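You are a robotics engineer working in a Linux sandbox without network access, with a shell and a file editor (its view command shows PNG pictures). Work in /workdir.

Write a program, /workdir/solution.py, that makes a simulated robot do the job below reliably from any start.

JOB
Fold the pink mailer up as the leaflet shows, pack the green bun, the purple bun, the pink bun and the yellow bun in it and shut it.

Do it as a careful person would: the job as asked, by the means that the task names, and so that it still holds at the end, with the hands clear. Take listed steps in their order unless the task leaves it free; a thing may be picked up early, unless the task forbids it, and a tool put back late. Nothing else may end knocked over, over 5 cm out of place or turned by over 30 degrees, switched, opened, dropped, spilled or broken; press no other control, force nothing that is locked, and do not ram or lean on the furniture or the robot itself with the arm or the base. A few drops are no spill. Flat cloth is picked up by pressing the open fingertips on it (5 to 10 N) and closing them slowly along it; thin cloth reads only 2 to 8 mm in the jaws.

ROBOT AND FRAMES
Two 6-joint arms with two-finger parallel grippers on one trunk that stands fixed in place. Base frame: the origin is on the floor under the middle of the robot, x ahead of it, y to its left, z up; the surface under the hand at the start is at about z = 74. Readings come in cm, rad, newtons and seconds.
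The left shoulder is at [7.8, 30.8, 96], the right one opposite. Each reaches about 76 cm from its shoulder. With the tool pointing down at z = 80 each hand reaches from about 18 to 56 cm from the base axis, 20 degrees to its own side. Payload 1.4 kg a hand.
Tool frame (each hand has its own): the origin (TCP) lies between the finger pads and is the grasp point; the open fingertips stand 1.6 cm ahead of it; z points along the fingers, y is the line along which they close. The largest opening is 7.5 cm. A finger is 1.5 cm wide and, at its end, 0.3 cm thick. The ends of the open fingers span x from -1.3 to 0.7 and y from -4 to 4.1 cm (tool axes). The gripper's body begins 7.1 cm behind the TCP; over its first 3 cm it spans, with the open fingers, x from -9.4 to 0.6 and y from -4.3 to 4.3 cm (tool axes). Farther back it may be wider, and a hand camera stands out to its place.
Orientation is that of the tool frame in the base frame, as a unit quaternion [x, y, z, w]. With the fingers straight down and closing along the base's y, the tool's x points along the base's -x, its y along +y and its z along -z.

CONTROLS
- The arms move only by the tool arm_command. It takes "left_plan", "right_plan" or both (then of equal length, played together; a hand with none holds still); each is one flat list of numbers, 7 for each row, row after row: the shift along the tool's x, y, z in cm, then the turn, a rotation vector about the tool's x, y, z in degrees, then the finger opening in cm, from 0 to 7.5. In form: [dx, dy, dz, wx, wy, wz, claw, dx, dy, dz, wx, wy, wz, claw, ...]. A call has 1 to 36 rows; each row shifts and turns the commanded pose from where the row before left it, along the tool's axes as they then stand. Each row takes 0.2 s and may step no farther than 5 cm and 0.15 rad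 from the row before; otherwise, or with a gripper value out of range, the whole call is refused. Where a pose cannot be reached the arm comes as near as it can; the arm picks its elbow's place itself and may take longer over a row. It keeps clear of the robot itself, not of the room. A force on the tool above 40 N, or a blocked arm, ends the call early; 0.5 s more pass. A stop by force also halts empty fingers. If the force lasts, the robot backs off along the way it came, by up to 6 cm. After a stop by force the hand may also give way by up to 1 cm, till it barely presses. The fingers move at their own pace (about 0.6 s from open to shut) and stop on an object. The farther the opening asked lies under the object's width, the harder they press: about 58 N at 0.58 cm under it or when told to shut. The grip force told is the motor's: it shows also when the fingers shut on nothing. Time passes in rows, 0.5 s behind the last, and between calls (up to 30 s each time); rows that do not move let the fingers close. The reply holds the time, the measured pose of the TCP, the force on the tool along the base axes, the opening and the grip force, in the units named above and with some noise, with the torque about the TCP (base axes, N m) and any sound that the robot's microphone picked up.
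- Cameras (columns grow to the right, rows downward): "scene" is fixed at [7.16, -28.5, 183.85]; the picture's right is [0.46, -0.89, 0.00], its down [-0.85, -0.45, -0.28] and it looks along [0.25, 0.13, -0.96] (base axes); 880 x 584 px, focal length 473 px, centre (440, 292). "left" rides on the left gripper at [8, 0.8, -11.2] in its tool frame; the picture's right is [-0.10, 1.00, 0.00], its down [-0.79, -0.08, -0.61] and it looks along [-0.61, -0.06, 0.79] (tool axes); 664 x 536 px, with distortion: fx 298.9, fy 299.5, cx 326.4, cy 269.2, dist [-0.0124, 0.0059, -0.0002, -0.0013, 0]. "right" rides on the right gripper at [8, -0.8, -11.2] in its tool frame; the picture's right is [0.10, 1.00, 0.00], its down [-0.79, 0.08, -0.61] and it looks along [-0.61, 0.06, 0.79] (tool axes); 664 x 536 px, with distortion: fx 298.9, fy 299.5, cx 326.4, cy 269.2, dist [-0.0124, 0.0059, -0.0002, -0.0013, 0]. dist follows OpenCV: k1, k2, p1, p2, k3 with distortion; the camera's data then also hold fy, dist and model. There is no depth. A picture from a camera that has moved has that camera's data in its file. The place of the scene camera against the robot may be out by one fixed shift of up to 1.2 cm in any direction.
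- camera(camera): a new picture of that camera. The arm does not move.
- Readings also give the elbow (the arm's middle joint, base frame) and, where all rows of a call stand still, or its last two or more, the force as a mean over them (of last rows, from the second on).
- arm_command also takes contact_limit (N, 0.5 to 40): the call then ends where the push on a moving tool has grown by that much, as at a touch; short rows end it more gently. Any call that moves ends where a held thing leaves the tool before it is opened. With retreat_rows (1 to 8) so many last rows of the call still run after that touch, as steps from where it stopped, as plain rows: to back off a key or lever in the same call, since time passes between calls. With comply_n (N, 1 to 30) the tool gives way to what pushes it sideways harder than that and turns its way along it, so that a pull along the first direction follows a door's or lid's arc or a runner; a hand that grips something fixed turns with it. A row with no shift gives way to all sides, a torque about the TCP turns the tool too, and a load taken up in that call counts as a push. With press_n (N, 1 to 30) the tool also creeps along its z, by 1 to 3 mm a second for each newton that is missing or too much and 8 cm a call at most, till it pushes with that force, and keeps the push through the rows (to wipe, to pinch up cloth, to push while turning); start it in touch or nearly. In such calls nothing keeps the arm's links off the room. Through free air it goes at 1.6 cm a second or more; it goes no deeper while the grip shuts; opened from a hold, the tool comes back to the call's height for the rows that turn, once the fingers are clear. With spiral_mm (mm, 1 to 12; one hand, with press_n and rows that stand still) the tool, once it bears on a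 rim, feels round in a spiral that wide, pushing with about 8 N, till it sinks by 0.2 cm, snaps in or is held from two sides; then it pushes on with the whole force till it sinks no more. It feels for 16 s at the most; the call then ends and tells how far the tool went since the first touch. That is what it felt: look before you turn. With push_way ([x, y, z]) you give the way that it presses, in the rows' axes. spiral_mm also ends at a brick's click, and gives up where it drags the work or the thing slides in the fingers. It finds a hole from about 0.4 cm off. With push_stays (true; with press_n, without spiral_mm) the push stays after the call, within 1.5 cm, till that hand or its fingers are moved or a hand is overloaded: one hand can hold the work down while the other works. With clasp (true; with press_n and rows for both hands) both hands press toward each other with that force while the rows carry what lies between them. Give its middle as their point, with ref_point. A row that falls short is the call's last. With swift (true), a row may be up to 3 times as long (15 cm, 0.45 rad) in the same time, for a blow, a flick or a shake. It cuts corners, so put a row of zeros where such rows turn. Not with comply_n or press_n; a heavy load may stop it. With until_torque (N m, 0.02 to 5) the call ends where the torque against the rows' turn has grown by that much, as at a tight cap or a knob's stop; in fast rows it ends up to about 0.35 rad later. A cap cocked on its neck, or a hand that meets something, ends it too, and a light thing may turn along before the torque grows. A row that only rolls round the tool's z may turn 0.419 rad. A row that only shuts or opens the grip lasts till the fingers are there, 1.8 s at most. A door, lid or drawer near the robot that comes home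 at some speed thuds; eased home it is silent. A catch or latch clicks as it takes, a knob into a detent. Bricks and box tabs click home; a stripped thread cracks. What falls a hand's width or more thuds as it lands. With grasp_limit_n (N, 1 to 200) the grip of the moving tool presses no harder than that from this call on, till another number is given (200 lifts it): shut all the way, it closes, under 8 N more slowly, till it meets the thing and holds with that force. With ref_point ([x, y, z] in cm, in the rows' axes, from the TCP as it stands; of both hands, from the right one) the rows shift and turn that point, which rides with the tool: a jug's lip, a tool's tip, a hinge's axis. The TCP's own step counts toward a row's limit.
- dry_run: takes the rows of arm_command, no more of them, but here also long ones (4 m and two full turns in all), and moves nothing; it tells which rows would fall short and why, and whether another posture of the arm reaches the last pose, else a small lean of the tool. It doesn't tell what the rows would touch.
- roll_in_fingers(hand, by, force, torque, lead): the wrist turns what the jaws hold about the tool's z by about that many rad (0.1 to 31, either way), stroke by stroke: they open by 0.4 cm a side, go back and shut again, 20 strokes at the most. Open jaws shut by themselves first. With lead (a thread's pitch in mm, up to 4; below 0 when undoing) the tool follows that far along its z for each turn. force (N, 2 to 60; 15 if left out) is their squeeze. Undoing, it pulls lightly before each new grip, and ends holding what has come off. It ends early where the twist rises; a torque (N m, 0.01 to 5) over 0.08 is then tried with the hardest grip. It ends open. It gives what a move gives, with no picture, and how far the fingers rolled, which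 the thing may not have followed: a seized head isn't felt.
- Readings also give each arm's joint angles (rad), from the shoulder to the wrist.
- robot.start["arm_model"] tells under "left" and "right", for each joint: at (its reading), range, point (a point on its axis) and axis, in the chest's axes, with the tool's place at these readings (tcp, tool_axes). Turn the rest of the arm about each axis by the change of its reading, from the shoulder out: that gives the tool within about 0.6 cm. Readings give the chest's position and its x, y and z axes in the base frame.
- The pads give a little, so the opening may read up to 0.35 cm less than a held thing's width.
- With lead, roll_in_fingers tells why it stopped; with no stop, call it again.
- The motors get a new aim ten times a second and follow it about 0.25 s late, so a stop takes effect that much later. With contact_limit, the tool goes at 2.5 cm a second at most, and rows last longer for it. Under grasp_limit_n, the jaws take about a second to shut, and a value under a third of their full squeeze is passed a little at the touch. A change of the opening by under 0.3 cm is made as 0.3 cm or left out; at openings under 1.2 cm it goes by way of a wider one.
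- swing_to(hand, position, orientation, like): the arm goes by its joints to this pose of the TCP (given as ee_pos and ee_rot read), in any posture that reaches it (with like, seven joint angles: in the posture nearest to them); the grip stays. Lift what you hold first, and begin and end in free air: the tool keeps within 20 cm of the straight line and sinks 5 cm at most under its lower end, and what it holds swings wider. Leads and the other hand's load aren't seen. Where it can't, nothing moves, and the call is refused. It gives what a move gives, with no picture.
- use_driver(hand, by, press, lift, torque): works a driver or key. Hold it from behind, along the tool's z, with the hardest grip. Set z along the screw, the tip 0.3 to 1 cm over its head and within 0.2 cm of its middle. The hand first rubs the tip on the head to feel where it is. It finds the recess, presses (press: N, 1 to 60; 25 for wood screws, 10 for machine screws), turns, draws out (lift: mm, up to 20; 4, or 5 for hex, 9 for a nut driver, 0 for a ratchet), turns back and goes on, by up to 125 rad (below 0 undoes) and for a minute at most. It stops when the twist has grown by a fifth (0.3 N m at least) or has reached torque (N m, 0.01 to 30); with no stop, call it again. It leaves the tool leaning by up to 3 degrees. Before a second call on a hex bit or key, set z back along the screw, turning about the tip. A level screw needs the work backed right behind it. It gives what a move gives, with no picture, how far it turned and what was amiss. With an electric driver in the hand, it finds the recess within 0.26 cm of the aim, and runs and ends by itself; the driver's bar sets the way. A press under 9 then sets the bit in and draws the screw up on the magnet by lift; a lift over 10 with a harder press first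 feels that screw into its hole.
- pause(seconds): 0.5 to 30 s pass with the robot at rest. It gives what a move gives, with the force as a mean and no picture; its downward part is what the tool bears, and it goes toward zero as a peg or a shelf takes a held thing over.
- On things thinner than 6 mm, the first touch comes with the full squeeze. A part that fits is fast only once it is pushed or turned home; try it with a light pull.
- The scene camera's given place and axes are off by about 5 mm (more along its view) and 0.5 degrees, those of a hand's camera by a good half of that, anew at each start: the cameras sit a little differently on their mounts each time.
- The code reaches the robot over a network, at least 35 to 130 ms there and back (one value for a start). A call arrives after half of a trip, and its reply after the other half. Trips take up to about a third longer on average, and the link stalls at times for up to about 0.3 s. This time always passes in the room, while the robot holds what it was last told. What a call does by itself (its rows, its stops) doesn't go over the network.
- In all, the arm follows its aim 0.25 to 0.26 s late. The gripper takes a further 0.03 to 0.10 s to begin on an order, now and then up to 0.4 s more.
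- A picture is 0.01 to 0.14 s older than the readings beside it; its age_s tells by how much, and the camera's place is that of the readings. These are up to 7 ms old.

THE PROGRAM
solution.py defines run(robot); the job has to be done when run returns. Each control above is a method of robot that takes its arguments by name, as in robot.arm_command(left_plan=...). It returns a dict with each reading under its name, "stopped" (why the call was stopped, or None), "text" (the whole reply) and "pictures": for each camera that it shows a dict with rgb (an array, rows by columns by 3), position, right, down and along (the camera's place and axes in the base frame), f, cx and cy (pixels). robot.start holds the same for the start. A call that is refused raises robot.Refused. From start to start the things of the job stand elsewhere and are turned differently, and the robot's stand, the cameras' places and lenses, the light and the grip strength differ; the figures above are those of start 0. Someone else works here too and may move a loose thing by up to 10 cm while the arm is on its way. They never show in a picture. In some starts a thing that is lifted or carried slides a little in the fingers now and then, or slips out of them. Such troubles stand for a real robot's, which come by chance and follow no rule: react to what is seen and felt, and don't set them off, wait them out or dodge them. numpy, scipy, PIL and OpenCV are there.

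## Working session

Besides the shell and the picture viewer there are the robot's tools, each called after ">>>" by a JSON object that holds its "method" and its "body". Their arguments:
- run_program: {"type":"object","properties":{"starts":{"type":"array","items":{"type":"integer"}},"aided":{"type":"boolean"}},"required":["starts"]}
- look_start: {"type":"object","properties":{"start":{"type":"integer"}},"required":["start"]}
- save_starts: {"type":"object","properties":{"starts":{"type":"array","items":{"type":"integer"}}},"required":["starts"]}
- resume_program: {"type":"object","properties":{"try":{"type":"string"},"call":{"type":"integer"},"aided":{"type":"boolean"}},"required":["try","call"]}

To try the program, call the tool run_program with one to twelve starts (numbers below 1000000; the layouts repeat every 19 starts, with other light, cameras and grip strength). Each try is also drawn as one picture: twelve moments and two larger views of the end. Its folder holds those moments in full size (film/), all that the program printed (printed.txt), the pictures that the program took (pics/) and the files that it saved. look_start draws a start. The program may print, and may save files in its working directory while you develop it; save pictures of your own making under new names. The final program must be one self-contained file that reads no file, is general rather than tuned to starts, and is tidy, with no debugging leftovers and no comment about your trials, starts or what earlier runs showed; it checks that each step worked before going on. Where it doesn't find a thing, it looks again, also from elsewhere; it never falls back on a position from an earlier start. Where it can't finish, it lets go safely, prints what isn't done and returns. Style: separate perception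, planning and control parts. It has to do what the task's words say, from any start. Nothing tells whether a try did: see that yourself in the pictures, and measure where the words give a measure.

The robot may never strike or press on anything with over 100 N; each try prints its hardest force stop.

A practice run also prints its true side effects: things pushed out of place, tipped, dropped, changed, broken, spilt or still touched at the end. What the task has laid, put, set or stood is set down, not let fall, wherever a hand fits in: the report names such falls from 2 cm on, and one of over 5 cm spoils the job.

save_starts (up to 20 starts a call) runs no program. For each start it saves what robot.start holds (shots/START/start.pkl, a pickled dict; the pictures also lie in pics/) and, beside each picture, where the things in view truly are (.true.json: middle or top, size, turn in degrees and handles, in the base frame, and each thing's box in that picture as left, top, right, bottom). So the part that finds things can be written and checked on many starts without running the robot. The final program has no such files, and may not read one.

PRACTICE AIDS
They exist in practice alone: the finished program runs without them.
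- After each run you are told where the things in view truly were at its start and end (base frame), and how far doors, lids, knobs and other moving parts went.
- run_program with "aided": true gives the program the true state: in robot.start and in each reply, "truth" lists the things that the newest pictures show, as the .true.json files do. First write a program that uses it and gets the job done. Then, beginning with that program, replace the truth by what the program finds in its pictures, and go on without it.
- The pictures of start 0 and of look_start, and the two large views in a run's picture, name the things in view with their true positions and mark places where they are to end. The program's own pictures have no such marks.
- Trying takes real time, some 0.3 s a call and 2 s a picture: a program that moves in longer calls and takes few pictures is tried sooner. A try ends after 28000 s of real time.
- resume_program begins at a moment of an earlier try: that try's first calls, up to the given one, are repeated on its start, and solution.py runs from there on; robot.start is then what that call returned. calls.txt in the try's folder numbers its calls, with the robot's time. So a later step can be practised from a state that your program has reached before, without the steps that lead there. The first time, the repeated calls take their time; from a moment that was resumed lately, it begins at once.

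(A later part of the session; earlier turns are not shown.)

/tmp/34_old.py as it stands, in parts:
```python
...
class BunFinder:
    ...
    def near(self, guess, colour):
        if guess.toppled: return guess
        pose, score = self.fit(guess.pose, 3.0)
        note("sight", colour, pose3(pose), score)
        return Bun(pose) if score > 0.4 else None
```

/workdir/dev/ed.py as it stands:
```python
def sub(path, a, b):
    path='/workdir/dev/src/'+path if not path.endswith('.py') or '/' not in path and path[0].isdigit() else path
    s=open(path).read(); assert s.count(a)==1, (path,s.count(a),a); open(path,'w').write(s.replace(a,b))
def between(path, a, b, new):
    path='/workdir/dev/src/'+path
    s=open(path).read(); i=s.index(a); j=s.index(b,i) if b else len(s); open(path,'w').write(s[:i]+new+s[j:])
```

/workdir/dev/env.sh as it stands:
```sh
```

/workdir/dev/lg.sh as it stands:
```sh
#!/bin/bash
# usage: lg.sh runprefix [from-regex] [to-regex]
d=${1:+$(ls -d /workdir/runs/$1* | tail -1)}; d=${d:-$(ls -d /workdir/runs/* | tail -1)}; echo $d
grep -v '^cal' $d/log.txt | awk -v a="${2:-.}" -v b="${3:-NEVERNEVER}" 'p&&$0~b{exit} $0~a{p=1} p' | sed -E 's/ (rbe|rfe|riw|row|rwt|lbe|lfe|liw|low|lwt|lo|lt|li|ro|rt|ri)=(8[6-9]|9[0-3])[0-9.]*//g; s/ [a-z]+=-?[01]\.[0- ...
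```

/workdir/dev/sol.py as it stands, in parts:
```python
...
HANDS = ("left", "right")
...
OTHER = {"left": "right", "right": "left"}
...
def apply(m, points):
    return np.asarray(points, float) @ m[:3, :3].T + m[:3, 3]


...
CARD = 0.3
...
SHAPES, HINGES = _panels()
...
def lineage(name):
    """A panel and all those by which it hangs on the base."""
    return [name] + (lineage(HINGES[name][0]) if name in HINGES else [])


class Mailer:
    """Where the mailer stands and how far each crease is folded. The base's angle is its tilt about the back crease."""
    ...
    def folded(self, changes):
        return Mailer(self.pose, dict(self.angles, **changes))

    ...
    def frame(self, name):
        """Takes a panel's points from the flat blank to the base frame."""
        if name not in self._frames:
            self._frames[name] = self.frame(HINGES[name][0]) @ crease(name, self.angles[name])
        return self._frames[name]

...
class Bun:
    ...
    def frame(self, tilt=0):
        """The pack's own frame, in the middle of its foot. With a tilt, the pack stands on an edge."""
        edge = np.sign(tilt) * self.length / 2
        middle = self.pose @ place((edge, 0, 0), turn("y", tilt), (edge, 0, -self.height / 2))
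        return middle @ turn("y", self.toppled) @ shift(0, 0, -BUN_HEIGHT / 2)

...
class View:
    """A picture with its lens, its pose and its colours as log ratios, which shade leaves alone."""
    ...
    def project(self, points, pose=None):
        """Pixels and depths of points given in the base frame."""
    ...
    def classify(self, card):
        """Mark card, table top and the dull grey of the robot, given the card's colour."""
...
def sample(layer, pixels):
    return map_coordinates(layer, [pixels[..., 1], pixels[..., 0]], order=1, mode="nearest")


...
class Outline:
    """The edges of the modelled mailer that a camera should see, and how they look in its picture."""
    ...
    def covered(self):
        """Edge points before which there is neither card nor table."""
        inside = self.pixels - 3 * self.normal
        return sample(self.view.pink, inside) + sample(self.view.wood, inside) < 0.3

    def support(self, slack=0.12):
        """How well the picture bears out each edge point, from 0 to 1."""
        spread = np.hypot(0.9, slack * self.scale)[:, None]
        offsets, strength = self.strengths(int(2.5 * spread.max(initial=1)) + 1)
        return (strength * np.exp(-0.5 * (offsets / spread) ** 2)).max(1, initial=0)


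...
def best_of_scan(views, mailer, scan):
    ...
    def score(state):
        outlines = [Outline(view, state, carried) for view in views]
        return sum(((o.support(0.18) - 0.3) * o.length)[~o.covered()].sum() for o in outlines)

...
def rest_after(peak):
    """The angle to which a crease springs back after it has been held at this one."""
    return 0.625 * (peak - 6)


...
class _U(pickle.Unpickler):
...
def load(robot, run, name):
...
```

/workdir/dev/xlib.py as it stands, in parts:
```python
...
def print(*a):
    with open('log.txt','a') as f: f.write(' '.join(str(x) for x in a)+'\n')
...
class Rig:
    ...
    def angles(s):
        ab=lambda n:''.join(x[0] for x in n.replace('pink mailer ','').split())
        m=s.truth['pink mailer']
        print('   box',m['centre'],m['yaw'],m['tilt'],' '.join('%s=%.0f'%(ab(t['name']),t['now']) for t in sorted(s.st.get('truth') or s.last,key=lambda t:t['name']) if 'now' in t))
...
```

View /workdir/pics/m.png

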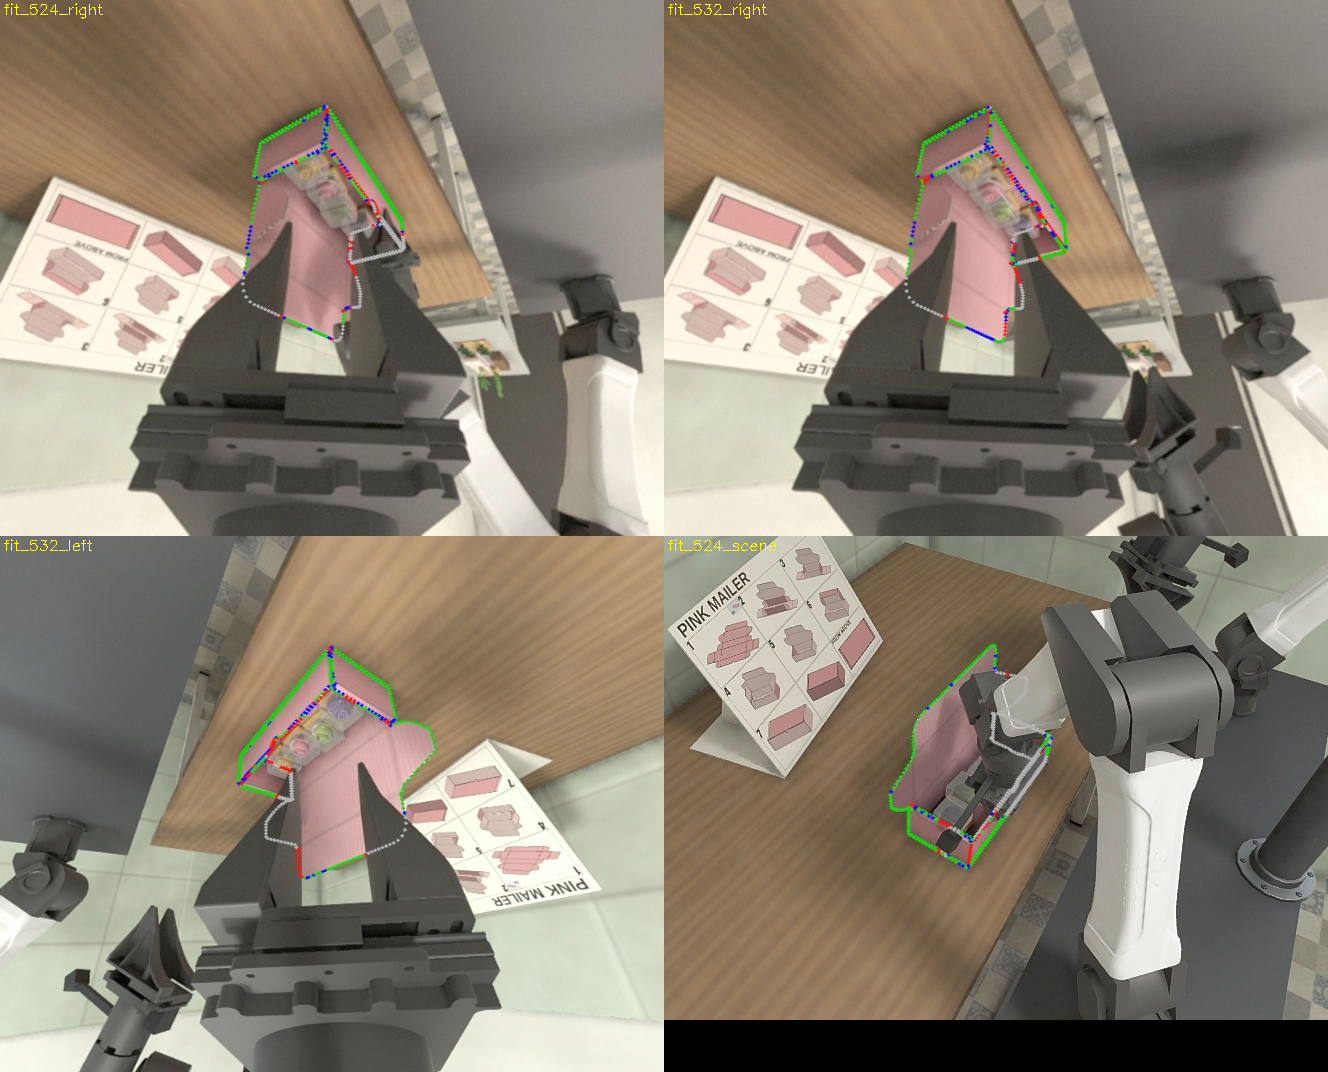

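```bash
cd /workdir/dev; cat ld.py; ls -d /workdir/runs/*/ | wc -l; for r in /workdir/runs/0[6-7]*; do n=$(ls $r/obs_*.pkl 2>/dev/null | wc -l); [ $n -gt 0 ] && echo -n "$(basename $r):$n "; done; echo; cat src/30_vision.py | head -90; nproc
```

```text
import pickle, numpy as np, cv2
from sol import *
def shots(run):
    out=[]
    for s in pickle.load(open('/workdir/runs/%s/shots.pkl'%run,'rb')):
        rgb=cv2.imdecode(s['png'],1); p=s['pose']; L=s['lens']
        v=View(s['name'],dict(rgb=rgb,f=L[0,0],fy=L[1,1],cx=L[0,2],cy=L[1,2],dist=s['dist'],right=p[:3,0],down=p[:3,1],along=p[:3,2],position=p[:3,3]))
        v.classify(s['card']); s['view']=v; s['m']=Mailer(*s['mailer']); out.append(s)
    return out
class R:
    start={}; Refused=RuntimeError
def ck(run,name): return load(R(),run,name)
94
060_start10:6 061_start10:7 062_start10:3 063_start10:4 064_start10:1 065_start10:1 067_start0:42 067_start10:39 067_start13:38 067_start8:45 068_start10:31 069_start0:36 069_start1:5 069_start2:43 069_start3:49 069_start4:37 069_start6:7 069_start8:49 070_start2:2 072_start2:19 073_start0:27 074_start3:27 075_start0:35 076_start11:11 076_start12:49 076_start15:11 076_start16:50 076_start17:43 076_start18:51 076_start7:46 076_start9:70 
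# ======================================================================== perception

class View:
    """A picture with its lens, its pose and its colours as log ratios, which shade leaves alone."""

    def __init__(self, name, picture):
        self.name = name
        self.rgb = np.asarray(picture["rgb"])[..., :3]
        self.size = self.rgb.shape[:2]
        self.f = float(picture["f"])
        self.lens = np.array([[self.f, 0, picture["cx"]], [0, picture.get("fy", self.f), picture["cy"]], [0, 0, 1.0]])
        self.dist = np.array(picture.get("dist", np.zeros(5)), float)
        u, _, v = np.linalg.svd(np.stack([picture["right"], picture["down"], picture["along"]], 1))
        self.told = shift(*picture["position"])
        self.told[:3, :3] = u @ v
        self.pose = self.told
        logs = np.log(cv2.GaussianBlur(self.rgb.astype(np.float32), (0, 0), 0.8) + 6)
        self.red, self.blue, self.light = logs[..., 0] - logs[..., 1], logs[..., 2] - logs[..., 1], logs.mean(2)
        self.read = self.card = self.pink = self.wood = self.dull = self.paper = None

    def rays(self, pixels):
        flat = cv2.undistortPoints(np.asarray(pixels, float).reshape(-1, 1, 2), self.lens, self.dist)[:, 0]
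        return np.c_[flat, np.ones(len(flat))]

    def project(self, points, pose=None):
        """Pixels and depths of points given in the base frame."""
        local = apply(inverse(self.pose if pose is None else pose), points)
        depth = np.maximum(local[..., 2], 1e-3)
        x, y = np.clip(local[..., 0] / depth, -3, 3), np.clip(local[..., 1] / depth, -3, 3)
        k1, k2, p1, p2, k3 = self.dist
        r2 = x * x + y * y
        gain = 1 + r2 * (k1 + r2 * (k2 + r2 * k3))
        x, y = x * gain + 2 * p1 * x * y + p2 * (r2 + 2 * x * x), y * gain + p1 * (r2 + 2 * y * y) + 2 * p2 * x * y
        return np.stack([self.lens[0, 0] * x + self.lens[0, 2], self.lens[1, 1] * y + self.lens[1, 2]], -1), local[..., 2]

    def holds(self, pixels, border=4):
        return ((pixels > border) & (pixels < np.array(self.size[::-1]) - 1 - border)).all(-1)

    def card_colour(self):
        """The card's colour in this picture, or None if there is next to none of it."""
        pink = (self.red > 0.16) & (self.red < 0.6) & (self.blue > -0.19) & (self.light > np.log(70))
        if pink.sum() < 1500:
            return None
        return [float(np.median(layer[pink])) for layer in (self.red, self.blue, self.light)]

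    def classify(self, card):
        """Mark card, table top and the dull grey of the robot, given the card's colour."""
        self.card = card
        red, blue, light = self.red - card[0], self.blue - card[1], self.light - card[2]
        pink = np.exp(-(np.maximum(np.maximum(-red, red - 0.15), 0) / 0.13) ** 4 - (blue / 0.17) ** 4)
        self.pink = (pink * np.clip((light + 1.2) / 0.3, 0, 1)).astype(np.float32)
        self.wood = ((blue < -0.22) & (red > -0.25)).astype(np.float32)
        self.dull = ((red < -0.15) & (blue > -0.22) & (light < -0.45)).astype(np.float32)
        self.paper = ((red < -0.17) & (blue > -0.22) & (light > -0.1)).astype(np.float32)

    def card_mask(self):
        colour = self.card_colour()
        if colour is None:
            return np.zeros(self.size, np.uint8)
        mask = (np.hypot(self.red - colour[0], self.blue - colour[1]) < 0.14) & (self.light > colour[2] - 0.75)
        return cv2.morphologyEx(mask.astype(np.uint8), cv2.MORPH_OPEN, np.ones((3, 3)))


def sample(layer, pixels):
    return map_coordinates(layer, [pixels[..., 1], pixels[..., 0]], order=1, mode="nearest")


def meet_level(camera, rays, height):
    """Where rays of a camera meet a level plane, and their depths."""
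    way = rays @ camera[:3, :3].T
    depth = (height - camera[2, 3]) / np.minimum(way[:, 2], -0.05)
    return camera[:3, 3] + way * depth[:, None], depth


def card_border(view):
    """Points on the border of the card's pink face, but for where the grey hand hides it."""
    colour, mask = view.card_colour(), view.card_mask()
    _, labels, stats, _ = cv2.connectedComponentsWithStats(mask)
    mask = np.isin(labels, 1 + np.flatnonzero(stats[1:, cv2.CC_STAT_AREA] > 1000)).astype(np.uint8)
    rims = [c[:, 0] for c in cv2.findContours(mask, cv2.RETR_LIST, cv2.CHAIN_APPROX_NONE)[0] if len(c) > 12]
    if not rims:
        return np.zeros((0, 2))
    points = np.vstack(rims).astype(float)
    points = points[view.holds(points)]
    down, across = np.gradient(cv2.GaussianBlur(mask.astype(np.float32), (0, 0), 1.5))
    outward = -np.c_[sample(across, points), sample(down, points)]
    outward /= np.linalg.norm(outward, axis=1)[:, None] + 1e-9
    steps = np.arange(-3, 3.01, 0.25)
    bright = cv2.GaussianBlur(view.rgb[..., 0].astype(np.float32) + view.rgb[..., 2], (0, 0), 0.7)
    profile = sample(bright, points[:, None] + steps[:, None] * outward[:, None])
2
```

```bash
cd /workdir/dev; . ./env.sh; cat >> ld.py <<'E'
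def obs(path):
    import sol
    prior,m,vs,tr=sol._U(open(path,'rb')).load()
    views=[]
    for name,p,L,dist,png,card in vs:
        rgb=cv2.imdecode(png,1)
        v=View(name,dict(rgb=rgb,f=L[0,0],fy=L[1,1],cx=L[0,2],cy=L[1,2],dist=dist,right=p[:3,0],down=p[:3,1],along=p[:3,2],position=p[:3,3]))
        v.classify(card); views.append(v)
    return Mailer(prior.pose,prior.angles),Mailer(m.pose,m.angles),views,tr
E
cat > ts1.py <<'E'
from ld import *
import glob,sol
cases=[]
for p in sorted(glob.glob('/workdir/runs/0[67]*/obs_*.pkl')):
    try: prior,m,vs,tr=sol._U(open(p,'rb')).load()
    except Exception as e: continue
    for k,a in prior.angles.items():
        if k.endswith(('wing','ear')) and (abs(a-rest_after(152))<1e-6 or abs(a-rest_after(153))<1e-6) and k in tr:
            cases.append((p,k)); print(p[14:],k,'prior %.0f fit %.0f true %.0f'%(a,m.angles[k],tr[k]),[v[0] for v in vs]) if k.endswith('wing') or abs(m.angles[k]-tr[k])>4 else 0
pickle.dump(cases,open('cases.pkl','wb')); print(len(cases))
E
python3 ts1.py
```

```text
061_start10/obs_347.pkl left wing prior 92 fit 90 true 89 ['left']
067_start8/obs_168.pkl left back ear prior 91 fit 60 true 90 ['left']
067_start8/obs_232.pkl right back ear prior 91 fit 59 true 84 ['right']
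068_start10/obs_498.pkl right wing prior 92 fit 88 true 89 ['right']
068_start10/obs_526.pkl left wing prior 92 fit 47 true 92 ['left']
069_start2/obs_441.pkl right wing prior 92 fit 90 true 90 ['right', 'scene']
069_start2/obs_471.pkl left wing prior 92 fit 90 true 89 ['left', 'scene']
069_start3/obs_498.pkl right wing prior 92 fit 90 true 90 ['right', 'scene']
069_start3/obs_528.pkl left wing prior 92 fit 92 true 92 ['left', 'scene']
069_start8/obs_223.pkl right back ear prior 91 fit 60 true 92 ['right', 'scene']
076_start12/obs_471.pkl right wing prior 92 fit 90 true 89 ['right', 'scene']
076_start12/obs_500.pkl left wing prior 92 fit 90 true 89 ['left', 'scene']
076_start16/obs_488.pkl right wing prior 92 fit 93 true 92 ['right', 'scene']
076_start16/obs_517.pkl left wing prior 92 fit 90 true 90 ['left', 'scene']
076_start17/obs_461.pkl right wing prior 92 fit 89 true 89 ['right', 'scene']
076_start17/obs_490.pkl left wing prior 92 fit 92 true 91 ['left', 'scene']
076_start18/obs_520.pkl right wing prior 92 fit 88 true 89 ['right', 'scene']
076_start18/obs_550.pkl left wing prior 92 fit 90 true 91 ['left', 'scene']
076_start7/obs_464.pkl right wing prior 92 fit 90 true 91 ['right', 'scene']
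076_start7/obs_493.pkl left wing prior 92 fit 92 true 92 ['left', 'scene']
076_start9/obs_524.pkl right wing prior 92 fit 49 true 89 ['right', 'scene']
076_start9/obs_556.pkl right wing prior 92 fit 46 true 93 ['right', 'scene']
076_start9/obs_589.pkl right wing prior 92 fit 46 true 95 ['right', 'scene']
076_start9/obs_621.pkl right wing prior 92 fit 46 true 95 ['right', 'scene']
076_start9/obs_653.pkl right wing prior 92 fit 47 true 95 ['right', 'scene']
076_start9/obs_685.pkl right wing prior 92 fit 46 true 96 ['right', 'scene']
83
```

```bash
cd /workdir/dev; . ./env.sh; cat src/20_mailer.py | sed -n 1,164p
```

```text
# ======================================================================== model of the mailer
# The mailer's frame: origin on the table under the base's middle, x toward the lid, y to the left.

CARD = 0.3
HALF_DEPTH = 5.15
HALF_LENGTH = 12.84
WALL = 6.28
HALF_OUTLINE = np.array([
    (27.05, 0), (27.05, 9.23), (26.86, 10.0), (26.42, 10.63), (25.76, 11.06), (25.01, 11.25), (21.41, 11.25),
    (21.41, 11.75), (20.74, 11.76), (18.85, 17.1), (15.9, 17.1), (14.19, 15.87), (12.77, 14.44), (11.97, 13.07),
    (11.69, 11.8), (11.44, 11.8), (11.44, 12.55), (11.23, 12.55), (11.08, 14.77), (9.64, 17.25), (5.88, 17.25),
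    (5.48, 16.87), (5.47, 12.55), (5.28, 12.55), (5.3, 19.19), (4.88, 19.19), (4.88, 19.82), (4.58, 25.94),
    (1.06, 25.94), (0.85, 26.2), (-0.85, 26.2), (-1.06, 25.94), (-4.58, 25.94), (-4.88, 19.82), (-4.88, 19.19),
    (-5.3, 19.19), (-5.28, 12.55), (-5.47, 12.55), (-5.48, 16.87), (-5.88, 17.25), (-9.64, 17.25),
    (-11.08, 14.77), (-11.23, 12.55), (-11.42, 12.55), (-11.42, 1.09), (-10.95, 0.99), (-10.65, 0.76),
    (-10.43, 0.45), (-10.33, 0)])
OUTLINE = np.vstack([HALF_OUTLINE, HALF_OUTLINE[-2:0:-1] * (1, -1)])
SLOTS = [np.array([(-1.08, 11.98), (1.08, 11.98), (1.08, 12.42), (-1.08, 12.42)]) * (1, s) for s in (1, -1)]


class FlatBlank:
    """Signed distance (below 0 inside) to the outline of the flat blank."""
    DOTS, ORIGIN = 20, np.array([30.0, 40.0])

    def __init__(self):
        solid = np.zeros((80 * self.DOTS, 80 * self.DOTS), np.uint8)
        for polygon, value in [(OUTLINE, 1)] + [(slot, 0) for slot in SLOTS]:
            corners = np.round((polygon + self.ORIGIN)[:, ::-1] * self.DOTS * 16).astype(np.int32)
            cv2.fillPoly(solid, [corners], value, shift=4)
        inside, outside = (cv2.distanceTransform(m, cv2.DIST_L2, cv2.DIST_MASK_PRECISE) for m in (solid, 1 - solid))
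        self.field = np.where(solid, 1 - inside, outside) / self.DOTS

    def distance(self, points):
        cells = (np.asarray(points)[..., :2] + self.ORIGIN) * self.DOTS
        return map_coordinates(self.field, [cells[..., 0], cells[..., 1]], order=1, mode="nearest")


BLANK = FlatBlank()


def _panels():
    """Each panel's outline, and its hinge: parent, the way it lies out when flat, how far out its crease is."""
    def whole(half):
        return np.vstack([half, np.array(half)[::-1] * (1, -1)])

    rim = HALF_OUTLINE
    shapes = {"base": whole([(5.15, HALF_LENGTH), (-5.15, HALF_LENGTH)]),
              "front": whole([(-5.15, 12.5), (-11.42, 12.5), *rim[-5:-1]]),
              "back": whole([(11.43, 12.5), (5.15, 12.5)]),
              "lid": whole([(21.41, 11.7), (11.43, 11.7)]),
              "tuck": whole(rim[1:7])}
    hinges = {"front": ("base", (-1, 0), HALF_DEPTH), "back": ("base", (1, 0), HALF_DEPTH),
              "lid": ("back", (1, 0), 11.43), "tuck": ("lid", (1, 0), 21.41)}
    for side, s in SIDE.items():
        for name, parent, far, shape in (
                ("front ear", "front", 12.5, rim[17:23] * (-1, 1)), ("back ear", "back", 12.5, rim[17:23]),
                ("wing", "lid", 11.7, rim[8:15]),
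                ("outer", "base", HALF_LENGTH, [(5.3, HALF_LENGTH), (5.3, 19.14), (-5.3, 19.14), (-5.3, HALF_LENGTH)]),
                ("top", side + " outer", 19.14, [(4.88, 19.14), (4.88, 19.8), (-4.88, 19.8), (-4.88, 19.14)]),
                ("inner", side + " top", 19.8, rim[26:34])):
            shapes[side + " " + name] = np.array(shape) * (1, s)
            hinges[side + " " + name] = (parent, (0, s), far)
    return shapes, hinges


SHAPES, HINGES = _panels()


def along_rim(polygon, spacing):
    """Evenly spread points on a polygon's sides, with the direction of the side at each."""
    points, ways = [], []
    for a, b in zip(polygon, np.roll(polygon, -1, axis=0)):
        count = max(1, int(round(np.linalg.norm(b - a) / spacing)))
        points += [a + (b - a) * (i + 0.5) / count for i in range(count)]
        ways += [unit(b - a)] * count
    return np.array(points), np.array(ways)


def _dots(polygon):
    low, high = polygon.min(0), polygon.max(0)
    grid = [(x, y) for x in np.arange(low[0] + 0.6, high[0], 1.2) for y in np.arange(low[1] + 0.6, high[1], 1.2)
            if cv2.pointPolygonTest(polygon.astype(np.float32), (x, y), False) > 0]
    flat = np.vstack([polygon, along_rim(polygon, 0.7)[0], np.reshape(grid, (-1, 2))])
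    return np.c_[flat, np.full(len(flat), CARD / 2)]


DOTS = {name: _dots(polygon) for name, polygon in SHAPES.items()}


def crease(name, angle):
    """How a panel is moved against its parent when it is folded by this angle."""
    _, (x, y), far = HINGES[name]
    centre = np.array([x * far, y * far, CARD / 2])
    m = spin(0, np.radians(y * angle)) if y else spin(1, np.radians(-x * angle))
    m[:3, 3] = centre - m[:3, :3] @ centre
    return m


def lineage(name):
    """A panel and all those by which it hangs on the base."""
    return [name] + (lineage(HINGES[name][0]) if name in HINGES else [])


class Mailer:
    """Where the mailer stands and how far each crease is folded. The base's angle is its tilt about the back crease."""

    def __init__(self, pose, angles=None):
        self.pose = pose
        self.angles = dict(dict.fromkeys(SHAPES, 0.0), **(angles or {}))
        self._frames = {"base": pose @ shift(HALF_DEPTH, 0, 0) @ turn("y", self.angles["base"]) @ shift(-HALF_DEPTH, 0, 0)}

    def folded(self, changes):
        return Mailer(self.pose, dict(self.angles, **changes))

    def moved(self, pose):
        return Mailer(pose, self.angles)

    def locked(self):
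        """The panels of the ends that are rolled over, and the walls that they hold."""
        ends = tuple(side for side in HANDS if self.angles[side + " top"] + self.angles[side + " inner"] > 170)
        return [name for name in SHAPES if name.startswith(ends) and not name.endswith("wing")] + ["front", "back"] * bool(ends)

    def holds(self, bun):
        return bool(self.locked() and (np.abs(apply(inverse(self.pose), bun.pose[:3, 3])[:2]) < (HALF_DEPTH, HALF_LENGTH)).all())

    def frame(self, name):
        """Takes a panel's points from the flat blank to the base frame."""
        if name not in self._frames:
            self._frames[name] = self.frame(HINGES[name][0]) @ crease(name, self.angles[name])
        return self._frames[name]

    def frames(self):
        return np.array([self.frame(name) for name in SHAPES])

    def dots(self, without=()):
        """Points all over the card."""
        return np.vstack([apply(self.frame(name), DOTS[name]) for name in SHAPES if name not in without])


BUN, BUN_HEIGHT = 4.8, 4.0
BUN_ORDER = ("green", "purple", "pink", "yellow")


class Bun:
    """A bun in its pack: the level frame under its middle, and how far it has toppled about that frame's y."""
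    DOTS = block(np.linspace(-BUN / 2, BUN / 2, 5), np.linspace(-BUN / 2, BUN / 2, 5), np.linspace(0, BUN_HEIGHT, 4))

    def __init__(self, pose, toppled=0):
        self.pose, self.toppled = pose, toppled
        self.length, self.height = (BUN_HEIGHT, BUN) if toppled == 90 else (BUN, BUN_HEIGHT)

    def moved(self, change):
        return Bun(change @ self.pose, self.toppled)

    def frame(self, tilt=0):
        """The pack's own frame, in the middle of its foot. With a tilt, the pack stands on an edge."""
        edge = np.sign(tilt) * self.length / 2
        middle = self.pose @ place((edge, 0, 0), turn("y", tilt), (edge, 0, -self.height / 2))
        return middle @ turn("y", self.toppled) @ shift(0, 0, -BUN_HEIGHT / 2)

    def dots(self):
        return apply(self.frame(), self.DOTS)
```

```bash
cd /workdir/dev; . ./env.sh; cat > ts2.py <<'E'
from ld import *
import sol,sys
cases=pickle.load(open('cases.pkl','rb'))
def parts(view,state,k):
    carried=[n for n in SHAPES if k in lineage(n)]
    o=Outline(view,state,carried)
    if not len(o.pixels): return np.zeros((0,5))
    par,(x,y),far=HINGES[k]
    # hinge line
    a=np.array([x*far,y*far,CARD/2]); d=np.array([y,-x,0.])
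    P=apply(state.frame(k),[a+d*t for t in (SHAPES[k]@d[:2]).min()*np.ones(1).tolist()+[(SHAPES[k]@d[:2]).max()]]) if 0 else apply(state.frame(k),np.array([a+d*t for t in np.linspace((SHAPES[k]@d[:2]).min(),(SHAPES[k]@d[:2]).max(),60)]))
    px=view.project(P)[0]
    dist=cKDTree(px).query(o.pixels)[0]/o.scale
    out=sample(view.pink,o.pixels+5*o.normal); ins=sample(view.pink,o.pixels-4*o.normal)
    R=np.c_[o.support(0.18),o.length,dist,out,ins]
    return R[~o.covered()]
data=[]
for p,k in cases:
    prior,m,views,tr=obs(p)
    flaps=[k]
    # the mirror flap (mostly unfolded or already folded) is a further case
    o=k.replace('left','X').replace('right','left').replace('X','right')
    for f in flaps:
        A=np.arange(0,110,3.)
        data.append((p,f,tr[f],A,[[parts(v,m.folded({f:a}),f) for v in views] for a in A]))
pickle.dump(data,open('scan_data.pkl','wb'))
E
time python3 ts2.py
cat > ts3.py <<'E'
import pickle,numpy as np
data=pickle.load(open('scan_data.pkl','rb'))
V={'old':lambda R:((R[:,0]-0.3)*R[:,1]).sum(),
'hinge':lambda R:((R[:,0]-0.3)*R[:,1]*np.clip(R[:,2]/0.5-0.6,0,1)).sum(),
'pp':lambda R:((R[:,0]-0.3+0.2*R[:,3]*R[:,4])*R[:,1]).sum(),
'both':lambda R:((R[:,0]-0.3+0.2*R[:,3]*R[:,4])*R[:,1]*np.clip(R[:,2]/0.5-0.6,0,1)).sum(),
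'both2':lambda R:((R[:,0]-0.3+0.25*R[:,3]*R[:,4])*R[:,1]*np.clip(R[:,2]/0.5-1,0,1)).sum(),
}
for n,f in V.items():
    M=[]
    for p,k,t,A,S in data:
        s=np.array([sum(f(R) for R in s) for s in S]); near=np.abs(A-t)<13
        M.append((s[near].max()-s[~near].max(),p[14:],k,A[s.argmax()],s[near].max()))
    M.sort(); print(n,'bad',sum(m[0]<0 for m in M),'median %.1f'%np.median([m[0] for m in M]))
    for m in M[:9]: print('    %.1f %s %s best %d  near %.1f'%m)
E
python3 ts3.py
```

```text
old bad 9 median 9.1
    -3.6 076_start9/obs_653.pkl right wing best 48  near 1.4
    -3.3 076_start9/obs_685.pkl right wing best 48  near 1.8
    -3.2 076_start9/obs_556.pkl right wing best 48  near 1.5
    -2.5 076_start9/obs_589.pkl right wing best 48  near 2.5
    -2.2 076_start9/obs_621.pkl right wing best 48  near 2.2
    -1.5 068_start10/obs_526.pkl left wing best 48  near 5.3
    -1.1 069_start8/obs_223.pkl right back ear best 60  near 1.9
    -0.9 076_start9/obs_524.pkl right wing best 51  near 2.7
    -0.8 076_start17/obs_461.pkl right wing best 51  near 4.0
hinge bad 10 median 8.2
    -4.2 076_start9/obs_556.pkl right wing best 48  near -4.3
    -3.6 076_start9/obs_685.pkl right wing best 48  near -3.6
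    -3.5 076_start9/obs_653.pkl right wing best 45  near -3.6
    -3.4 076_start9/obs_589.pkl right wing best 48  near -3.3
    -3.2 076_start9/obs_621.pkl right wing best 45  near -3.2
    -2.3 068_start10/obs_526.pkl left wing best 45  near -2.3
    -2.2 076_start9/obs_524.pkl right wing best 54  near -2.4
    -0.9 076_start17/obs_461.pkl right wing best 54  near -0.9
    -0.9 069_start8/obs_223.pkl right back ear best 60  near -2.6
pp bad 0 median 9.7
    0.7 067_start8/obs_203.pkl left front ear best 90  near 1.8
    2.1 076_start17/obs_201.pkl left front ear best 93  near 4.9
    2.3 076_start9/obs_653.pkl right wing best 96  near 7.2
    2.5 076_start9/obs_556.pkl right wing best 93  near 7.4
    2.6 076_start9/obs_685.pkl right wing best 96  near 7.7
    2.9 076_start9/obs_589.pkl right wing best 96  near 7.9
    3.0 069_start8/obs_223.pkl right back ear best 96  near 7.7
    3.5 068_start10/obs_526.pkl left wing best 90  near 11.4
    3.5 076_start9/obs_621.pkl right wing best 96  near 8.0
both bad 0 median 9.6
    0.9 067_start8/obs_203.pkl left front ear best 90  near 1.7
    1.4 076_start9/obs_556.pkl right wing best 93  near 1.3
    1.8 076_start9/obs_589.pkl right wing best 96  near 1.9
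    2.0 076_start9/obs_685.pkl right wing best 96  near 2.0
    2.1 076_start17/obs_201.pkl left front ear best 93  near 4.4
    2.1 076_start9/obs_653.pkl right wing best 96  near 2.0
    2.3 076_start9/obs_621.pkl right wing best 96  near 2.3
    2.9 067_start8/obs_168.pkl left back ear best 90  near 2.5
    3.0 069_start8/obs_223.pkl right back ear best 93  near 2.8
both2 bad 0 median 9.9
    0.9 067_start8/obs_203.pkl left front ear best 90  near 2.8
    2.1 076_start17/obs_201.pkl left front ear best 93  near 6.3
    2.7 076_start9/obs_556.pkl right wing best 93  near 2.7
    3.1 076_start9/obs_589.pkl right wing best 96  near 3.1
    3.3 076_start9/obs_653.pkl right wing best 96  near 3.3
    3.4 076_start9/obs_685.pkl right wing best 96  near 3.4
    3.6 076_start9/obs_621.pkl right wing best 96  near 3.6
    3.6 067_start8/obs_168.pkl left back ear best 90  near 3.7
    3.7 068_start10/obs_526.pkl left wing best 90  near 4.6
real	0m29.018s
user	0m28.437s
sys	0m0.213s
```

```bash
cd /workdir/dev; . ./env.sh; cat > e1.py <<'E'
from ed import *
sub('32_track.py','''    def support(self, slack=0.12):''','''    def faint(self):
        """How far each edge point has card on both of its sides, where it shows only by shade."""
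        return sample(self.view.pink, self.pixels - 4 * self.normal) * sample(self.view.pink, self.pixels + 5 * self.normal)

    def support(self, slack=0.12):''')
sub('32_track.py','((o.support(0.18) - 0.3) * o.length)','((o.support(0.18) - 0.3 + 0.22 * o.faint()) * o.length)')
E
python3 e1.py; ./build.sh x_full.py
cat > ts4.py <<'E'
from ld import *
import sol,glob
def best(views,m,k,A,c):
    carried=[n for n in SHAPES if k in lineage(n)]
    S=[]
    for a in A:
        os_=[Outline(v,m.folded({k:a}),carried) for v in views]
        S.append([sum(((o.support(0.18)-0.3+cc*o.faint())*o.length)[~o.covered()].sum() for o in os_) for cc in c])
    return np.array(S)
res={}
for p in sorted(glob.glob('/workdir/runs/07[3-6]*/obs_*.pkl')):
    prior,m,vs,tr=sol._U(open(p,'rb')).load()
    a=prior.angles; todo=[]
    if a['lid']==90: todo.append(('lid',np.arange(30,94,3.)))
    if abs(a['tuck']-rest_after(80))<1e-6: todo.append(('tuck',np.arange(0,70,3.)))
    for s in HANDS:
        if a[s+' outer']==42: todo.append((s+' outer',np.arange(0,61,3.)))
        if len(vs)==2 and a[s+' wing']<3 and 'lid' in tr and abs(a[OTHER[s]+' wing']-rest_after(153))<1e-6: todo.append((s+' wing',np.arange(0,110,3.)))
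        if len(vs)==3 and a[s+' back ear']<3 and abs(a['front']-82)<1e-6: todo+= [(s+' back ear',np.arange(0,110,3.)),(s+' front ear',np.arange(0,110,3.))]
    if abs(a['front']-82)<1e-6: todo+=[('front',np.arange(50,99,3.)),('back',np.arange(50,99,3.))]
    if not todo: continue
    prior,m,views,tr=obs(p)
    for k,A in todo:
        S=best(views,m,k,A,(0,0.22)); near=np.abs(A-tr[k])<13
        if near.all() or not near.any(): continue
        res.setdefault(k.replace('left ','').replace('right ',''),[]).append(S[near].max(0)-S[~near].max(0))
for k,v in res.items(): v=np.array(v); print(k,len(v),'min',v.min(0),'med',np.median(v,0))
E
time python3 ts4.py
```

```text
back ear 6 min [10.07  7.89] med [20.01 17.43]
front ear 6 min [8.34 1.59] med [18.02 15.55]
front 6 min [62.96 75.18] med [92.28 99.6 ]
back 6 min [84.18 73.56] med [106.81  98.86]
outer 12 min [17.6  14.46] med [28.82 25.49]
wing 11 min [ 4.73 -0.12] med [9.42 7.14]
tuck 5 min [ 4.99 -6.38] med [6.19 1.9 ]
lid 5 min [32.84 12.99] med [53.55 31.67]
real	0m19.335s
user	0m18.727s
sys	0m0.394s
```

```bash
cd /workdir/dev; . ./env.sh; W=170 ./lg.sh 076_start11 | grep -v "^cal" | head -40; W=170 ./lg.sh 076_start15 | grep -v "^cal" | head -40; ls /workdir/runs/076_start11/pics | tr '\n' ' '
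```

```text
/workdir/runs/076_start11
## find the mailer 0
survey 27.43 -9.18 4.5 (0.8374999296484704, 200.4) leaflet [[ 58.3  -17.69  74.26]
 [ 57.2   24.3   74.26]] edge 13.00
t30 #33 see s 27.56 -9.11 4.5 moved [ 0.13  0.06 -0.01] share 0.84/200  | (27.1 -10.7 4) 
blank moved [ 0.13  0.06  0.    0.    0.   -0.01]
x [-0.06  0.27 -0.14  1.54 -0.36 -1.45  0.96  1.61 -0.2   0.16 -0.43  0.07 -0.11 -0.   -0.17 -0.14 -0.1   0.05  0.42  0.87]
x [ 0.14 -0.11 -0.13  2.25  1.06 -1.32  1.29  1.63 -0.16 -0.06 -0.12  0.14 -0.1  -0.18  0.15 -0.08  0.1   0.13  0.58  0.65]
== checkpoint find_mailer call 33 t 30.80 (27.1 -10.7 4) 
## clear the table 0
    seen scene 35.27 19.39 -29.0 0 ['purple'] 0.85
    seen scene 35.36 19.38 -25.0 0 ['purple'] 0.84
    seen scene 57.38 -35.08 -2.0 0 ['pink'] 0.72
    seen scene 57.48 -35.09 0.0 0 ['pink'] 0.72
    seen scene 19.67 21.53 4.0 0 [] 0.51
found purple 35.27 19.39 -29.0 0 in box 10.07 27.86 -33.5 False
found pink 57.38 -35.08 -2.0 0 in box 27.81 -28.19 -6.5 False
    seen right 33.48 -41.36 -40.0 0 ['yellow'] 0.84
    seen right 46.39 -53.69 -8.0 0 ['pink'] 0.34
found yellow 33.48 -41.36 -40.0 0 in box 3.49 -32.56 -44.5 False
    seen left 19.56 21.67 4.0 0 [] 0.57
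    seen scene 19.73 21.45 0.0 0 [] 0.49
    seen right 70.54 -24.51 14.0 0 ['purple'] 0.36
    seen scene 19.73 21.45 0.0 0 [] 0.49
    seen scene 19.73 21.45 0.0 0 [] 0.50
    seen right 47.64 -57.68 -45.0 0 ['purple'] 0.36
    seen scene 19.67 21.53 4.0 0 [] 0.50
    seen scene 20.14 -54.62 -31.0 0 ['purple'] 0.36
    seen scene 19.67 21.53 4.0 0 [] 0.50
    seen scene 20.14 -54.62 -31.0 0 ['purple'] 0.36
    seen right 67.84 -34.97 -3.0 0 ['purple'] 0.32
    seen right 67.91 -35.02 -3.0 0 ['purple'] 0.32
    seen scene 15.27 -41.27 0.0 0 ['purple'] 0.52
    seen scene 19.67 21.53 4.0 0 [] 0.50
    seen scene 19.73 21.45 0.0 0 [] 0.50
    seen scene 19.67 21.53 4.0 0 [] 0.49
    seen scene 29.55 -53.69 -21.0 0 ['purple'] 0.35
    seen scene 19.75 21.51 4.0 0 [] 0.47
    seen scene 29.55 -53.69 -19.0 0 ['purple'] 0.35
    seen right 26.56 12.22 5.0 0 ['purple'] 0.37
/workdir/runs/076_start15
## find the mailer 0
survey 28.73 -5.84 12.4 (0.9088495310560685, 219.6) leaflet [[61.35 -9.58 74.26]
 [63.55 32.36 74.26]] edge 16.50
t34 #33 see s 28.74 -5.76 12.4 moved [0.03 0.07 0.01] share 0.92/220  | (28.3 -6.1 13) 
blank moved [0.03 0.07 0.   0.   0.   0.01]
x [ 0.09  0.49  0.57  0.7  -0.17  2.53  1.03  0.71 -0.12  0.05 -1.02 -0.09  0.14 -0.11 -0.33  0.3  -0.09  0.    0.41  0.7 ]
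x [-0.26  0.17  0.26  1.86 -1.11  1.81  1.2   0.14 -0.11 -0.52 -0.7  -0.26 -0.07  0.13  0.3   0.11 -0.15 -0.26  0.48  0.56]
== checkpoint find_mailer call 33 t 34.50 (28.3 -6.1 13) 
## clear the table 0
    seen scene 50.53 18.17 -40.0 0 ['purple'] 0.85
    seen scene 50.48 18.15 -40.0 0 ['purple'] 0.85
    seen scene 27.79 32.77 34.0 0 ['green'] 0.85
    seen scene 52.57 -29.81 14.0 0 ['yellow'] 0.80
    seen scene 52.59 -29.82 14.0 0 ['yellow'] 0.79
    seen scene 19.29 -44.28 33.0 0 ['pink'] 0.58
    seen scene 19.27 -44.34 28.0 0 ['pink'] 0.57
found purple 50.53 18.17 -40.0 0 in box 26.45 18.76 -52.4 False
found green 27.79 32.77 34.0 0 in box 7.38 37.90 21.6 False
found yellow 52.57 -29.81 14.0 0 in box 18.13 -28.54 1.6 False
found pink 19.29 -44.28 33.0 0 in box -17.48 -35.51 20.6 False
pick purple 1.00 0 0 0 False
sight purple 50.74 18.38 -40.0 0 0.87
sight purple 50.74 18.38 -40.0 0 0.89
sight purple 50.74 18.38 -40.0 0 0.87
t48 #41 bun w 4.79 f 7.4 l p 26.4 19.3 3.3 e -0.08 0.14 -0.16 F -0 -0 0 | (28.3 -6.1 13) 
    purple bun [50.2, 18.0, 76.0] in box [26.76 18.56  2.  ] yaw 38 tilt 0
siding purple 0.71 50.00 45.00 0.0
t55 #47 set w 4.79 l p 31.5 45.3 3.3 e 0.06 0.14 0.05 F 3 0 5 | (28.3 -6.1 13) 
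    purple bun [49.7, 44.6, 76.0] in box [32.26 44.59  2.  ] yaw -12 tilt 0
pick green 1.00 0 0 0 False
sight green 27.97 33.09 34.0 0 0.84
sight green 27.97 33.09 34.0 0 0.84
sight green 27.92 33.18 34.0 0 0.80
t70 #58 bun w 4.79 f 6.9 l p 7.3 38.1 3.6 e -0.06 0.07 0.05 F 0 -0 0 | (28.3 -6.1 13) 
    green bun [27.4, 32.7, 76.0] in box [ 7.85 38.01  2.  ] yaw 21 tilt 0
siding green 0.78 32.00 45.00 0.0
t76 #63 set w 4.79 l p 13.9 49.0 3.5 e 0.06 0.01 0.25 F 2 -1 7 | (28.3 -6.1 13) 
    green bun [31.5, 44.6, 76.0] in box [14.52 48.68  2.  ] yaw -13 tilt 0
pick yellow 1.00 0 0 0 False
000_left.json 000_left.png 000_right.json 000_right.png 000_scene.json 000_scene.png 001_left.json 001_left.png 002_right.json 002_right.png 003_scene.json 003_scene.png 006_scene.json 006_scene.png 010_left.json 010_left.png 011_right.json 011_right.png 014_left.json 014_left.png 015_right.json 015_right.png 018_left.json 018_left.png 019_right.json 019_right.png 021_left.json 021_left.png 022_right.json 022_right.png 025_left.json 025_left.png 026_right.json 026_right.png 028_left.json 028_left.png 029_right.json 029_right.png 031_left.json 031_left.png 033_right.json 033_right.png 037_scene.json 037_scene.png 038_scene.json 038_scene.png 039_right.json 039_right.png 040_left.json 040_left.png 042_left.json 042_left.png 043_scene.json 043_scene.png 045_right.json 045_right.png 046_scene.json 046_scene.png 048_left.json 048_left.png 049_scene.json 049_scene.png 051_right.json 051_right.png 052_scene.json 052_scene.png 054_left.json 054_left.png 055_scene.json 055_scene.png 057_right.json 057_right.png 058_scene.json 058_scene.png 060_left.json 060_left.png 061_scene.json 061_scene.png 063_right.json 063_right.png 064_scene.json 064_scene.png 066_left.json 066_left.png 067_scene.json 067_scene.png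 071_right.json 071_right.png 072_scene.json 072_scene.png 073_scene.json 073_scene.png 074_right.json 074_right.png 075_left.json 075_left.png 080_left.json 080_left.png 081_right.json 081_right.png 082_scene.json 082_scene.png 083_scene.json 083_scene.png 084_right.json 084_right.png 085_left.json 085_left.png 087_left.json 087_left.png 088_scene.json 088_scene.png 090_right.json 090_right.png 091_scene.json 091_scene.png 093_left.json 093_left.png 094_scene.json 094_scene.png 096_right.json 096_right.png 097_scene.json 097_scene.png 099_left.json 099_left.png 100_scene.json 100_scene.png 102_right.json 102_right.png 103_scene.json 103_scene.png 105_left.json 105_left.png 106_scene.json 106_scene.png 108_right.json 108_right.png 109_scene.json 109_scene.png 111_left.json 111_left.png 112_scene.json 112_scene.png 116_right.json 116_right.png 117_scene.json 117_scene.png 118_scene.json 118_scene.png 119_right.json 119_right.png 120_left.json 120_left.png 125_left.json 125_left.png 126_right.json 126_right.png 127_scene.json 127_scene.png 128_scene.json 128_scene.png 129_right.json 129_right.png 130_left.json 130_left.png 132_left.json 132_left.png 133_scene.json 133_scene.png 135_right.json 135_right.png 136_scene.json 136_scene.png 138_left.json 138_left.png 139_scene.json 139_scene.png 141_right.json 141_right.png 142_scene.json 142_scene.png 144_left.json 144_left.png 145_scene.json 145_scene.png 147_right.json 147_right.png 148_scene.json 148_scene.png 150_left.json 150_left.png 151_scene.json 151_scene.png 153_right.json 153_right.png 154_scene.json 154_scene.png 156_left.json 156_left.png 157_scene.json 157_scene.png 160_right.json 160_right.png 161_scene.json 161_scene.png 162_scene.json 162_scene.png 163_right.json 163_right.png 164_left.json 164_left.png 168_left.json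 168_left.png 169_right.json 169_right.png 170_scene.json 170_scene.png 171_scene.json 171_scene.png 172_right.json 172_right.png 173_left.json 173_left.png 175_left.json 175_left.png 176_scene.json 176_scene.png 178_right.json 178_right.png 179_scene.json 179_scene.png 181_left.json 181_left.png 182_scene.json 182_scene.png 184_right.json 184_right.png 185_scene.json 185_scene.png 187_left.json 187_left.png 188_scene.json 188_scene.png 190_right.json 190_right.png 191_scene.json 191_scene.png 193_left.json 193_left.png 194_scene.json 194_scene.png 196_right.json 196_right.png 197_scene.json 197_scene.png 199_left.json 199_left.png 200_scene.json 200_scene.png 203_right.json 203_right.png 204_scene.json 204_scene.png 205_scene.json 205_scene.png 206_right.json 206_right.png 207_left.json 207_left.png 211_left.json 211_left.png 212_right.json 212_right.png 213_scene.json 213_scene.png 214_scene.json 214_scene.png 215_right.json 215_right.png 216_left.json 216_left.png 218_left.json 218_left.png 219_scene.json 219_scene.png 221_right.json 221_right.png 222_scene.json 222_scene.png 224_left.json 224_left.png 225_scene.json 225_scene.png 227_right.json 227_right.png 228_scene.json 228_scene.png 230_left.json 230_left.png 231_scene.json 231_scene.png 233_right.json 233_right.png 234_scene.json 234_scene.png 236_left.json 236_left.png 237_scene.json 237_scene.png 239_right.json 239_right.png 240_scene.json 240_scene.png 242_left.json 242_left.png 243_scene.json 243_scene.png 246_right.json 246_right.png 247_scene.json 247_scene.png 248_scene.json 248_scene.png 249_right.json 249_right.png 250_left.json 250_left.png 254_left.json 254_left.png 255_right.json 255_right.png 256_scene.json 256_scene.png 257_scene.json 257_scene.png 258_right.json 258_right.png 259_left.json 259_left.png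 261_left.json 261_left.png 262_scene.json 262_scene.png 264_right.json 264_right.png 265_scene.json 265_scene.png 267_left.json 267_left.png 268_scene.json 268_scene.png 270_right.json 270_right.png 271_scene.json 271_scene.png 273_left.json 273_left.png 274_scene.json 274_scene.png 276_right.json 276_right.png 277_scene.json 277_scene.png 279_left.json 279_left.png 280_scene.json 280_scene.png 282_right.json 282_right.png 283_scene.json 283_scene.png 285_left.json 285_left.png 286_scene.json 286_scene.png 289_right.json 289_right.png 290_scene.json 290_scene.png 
```

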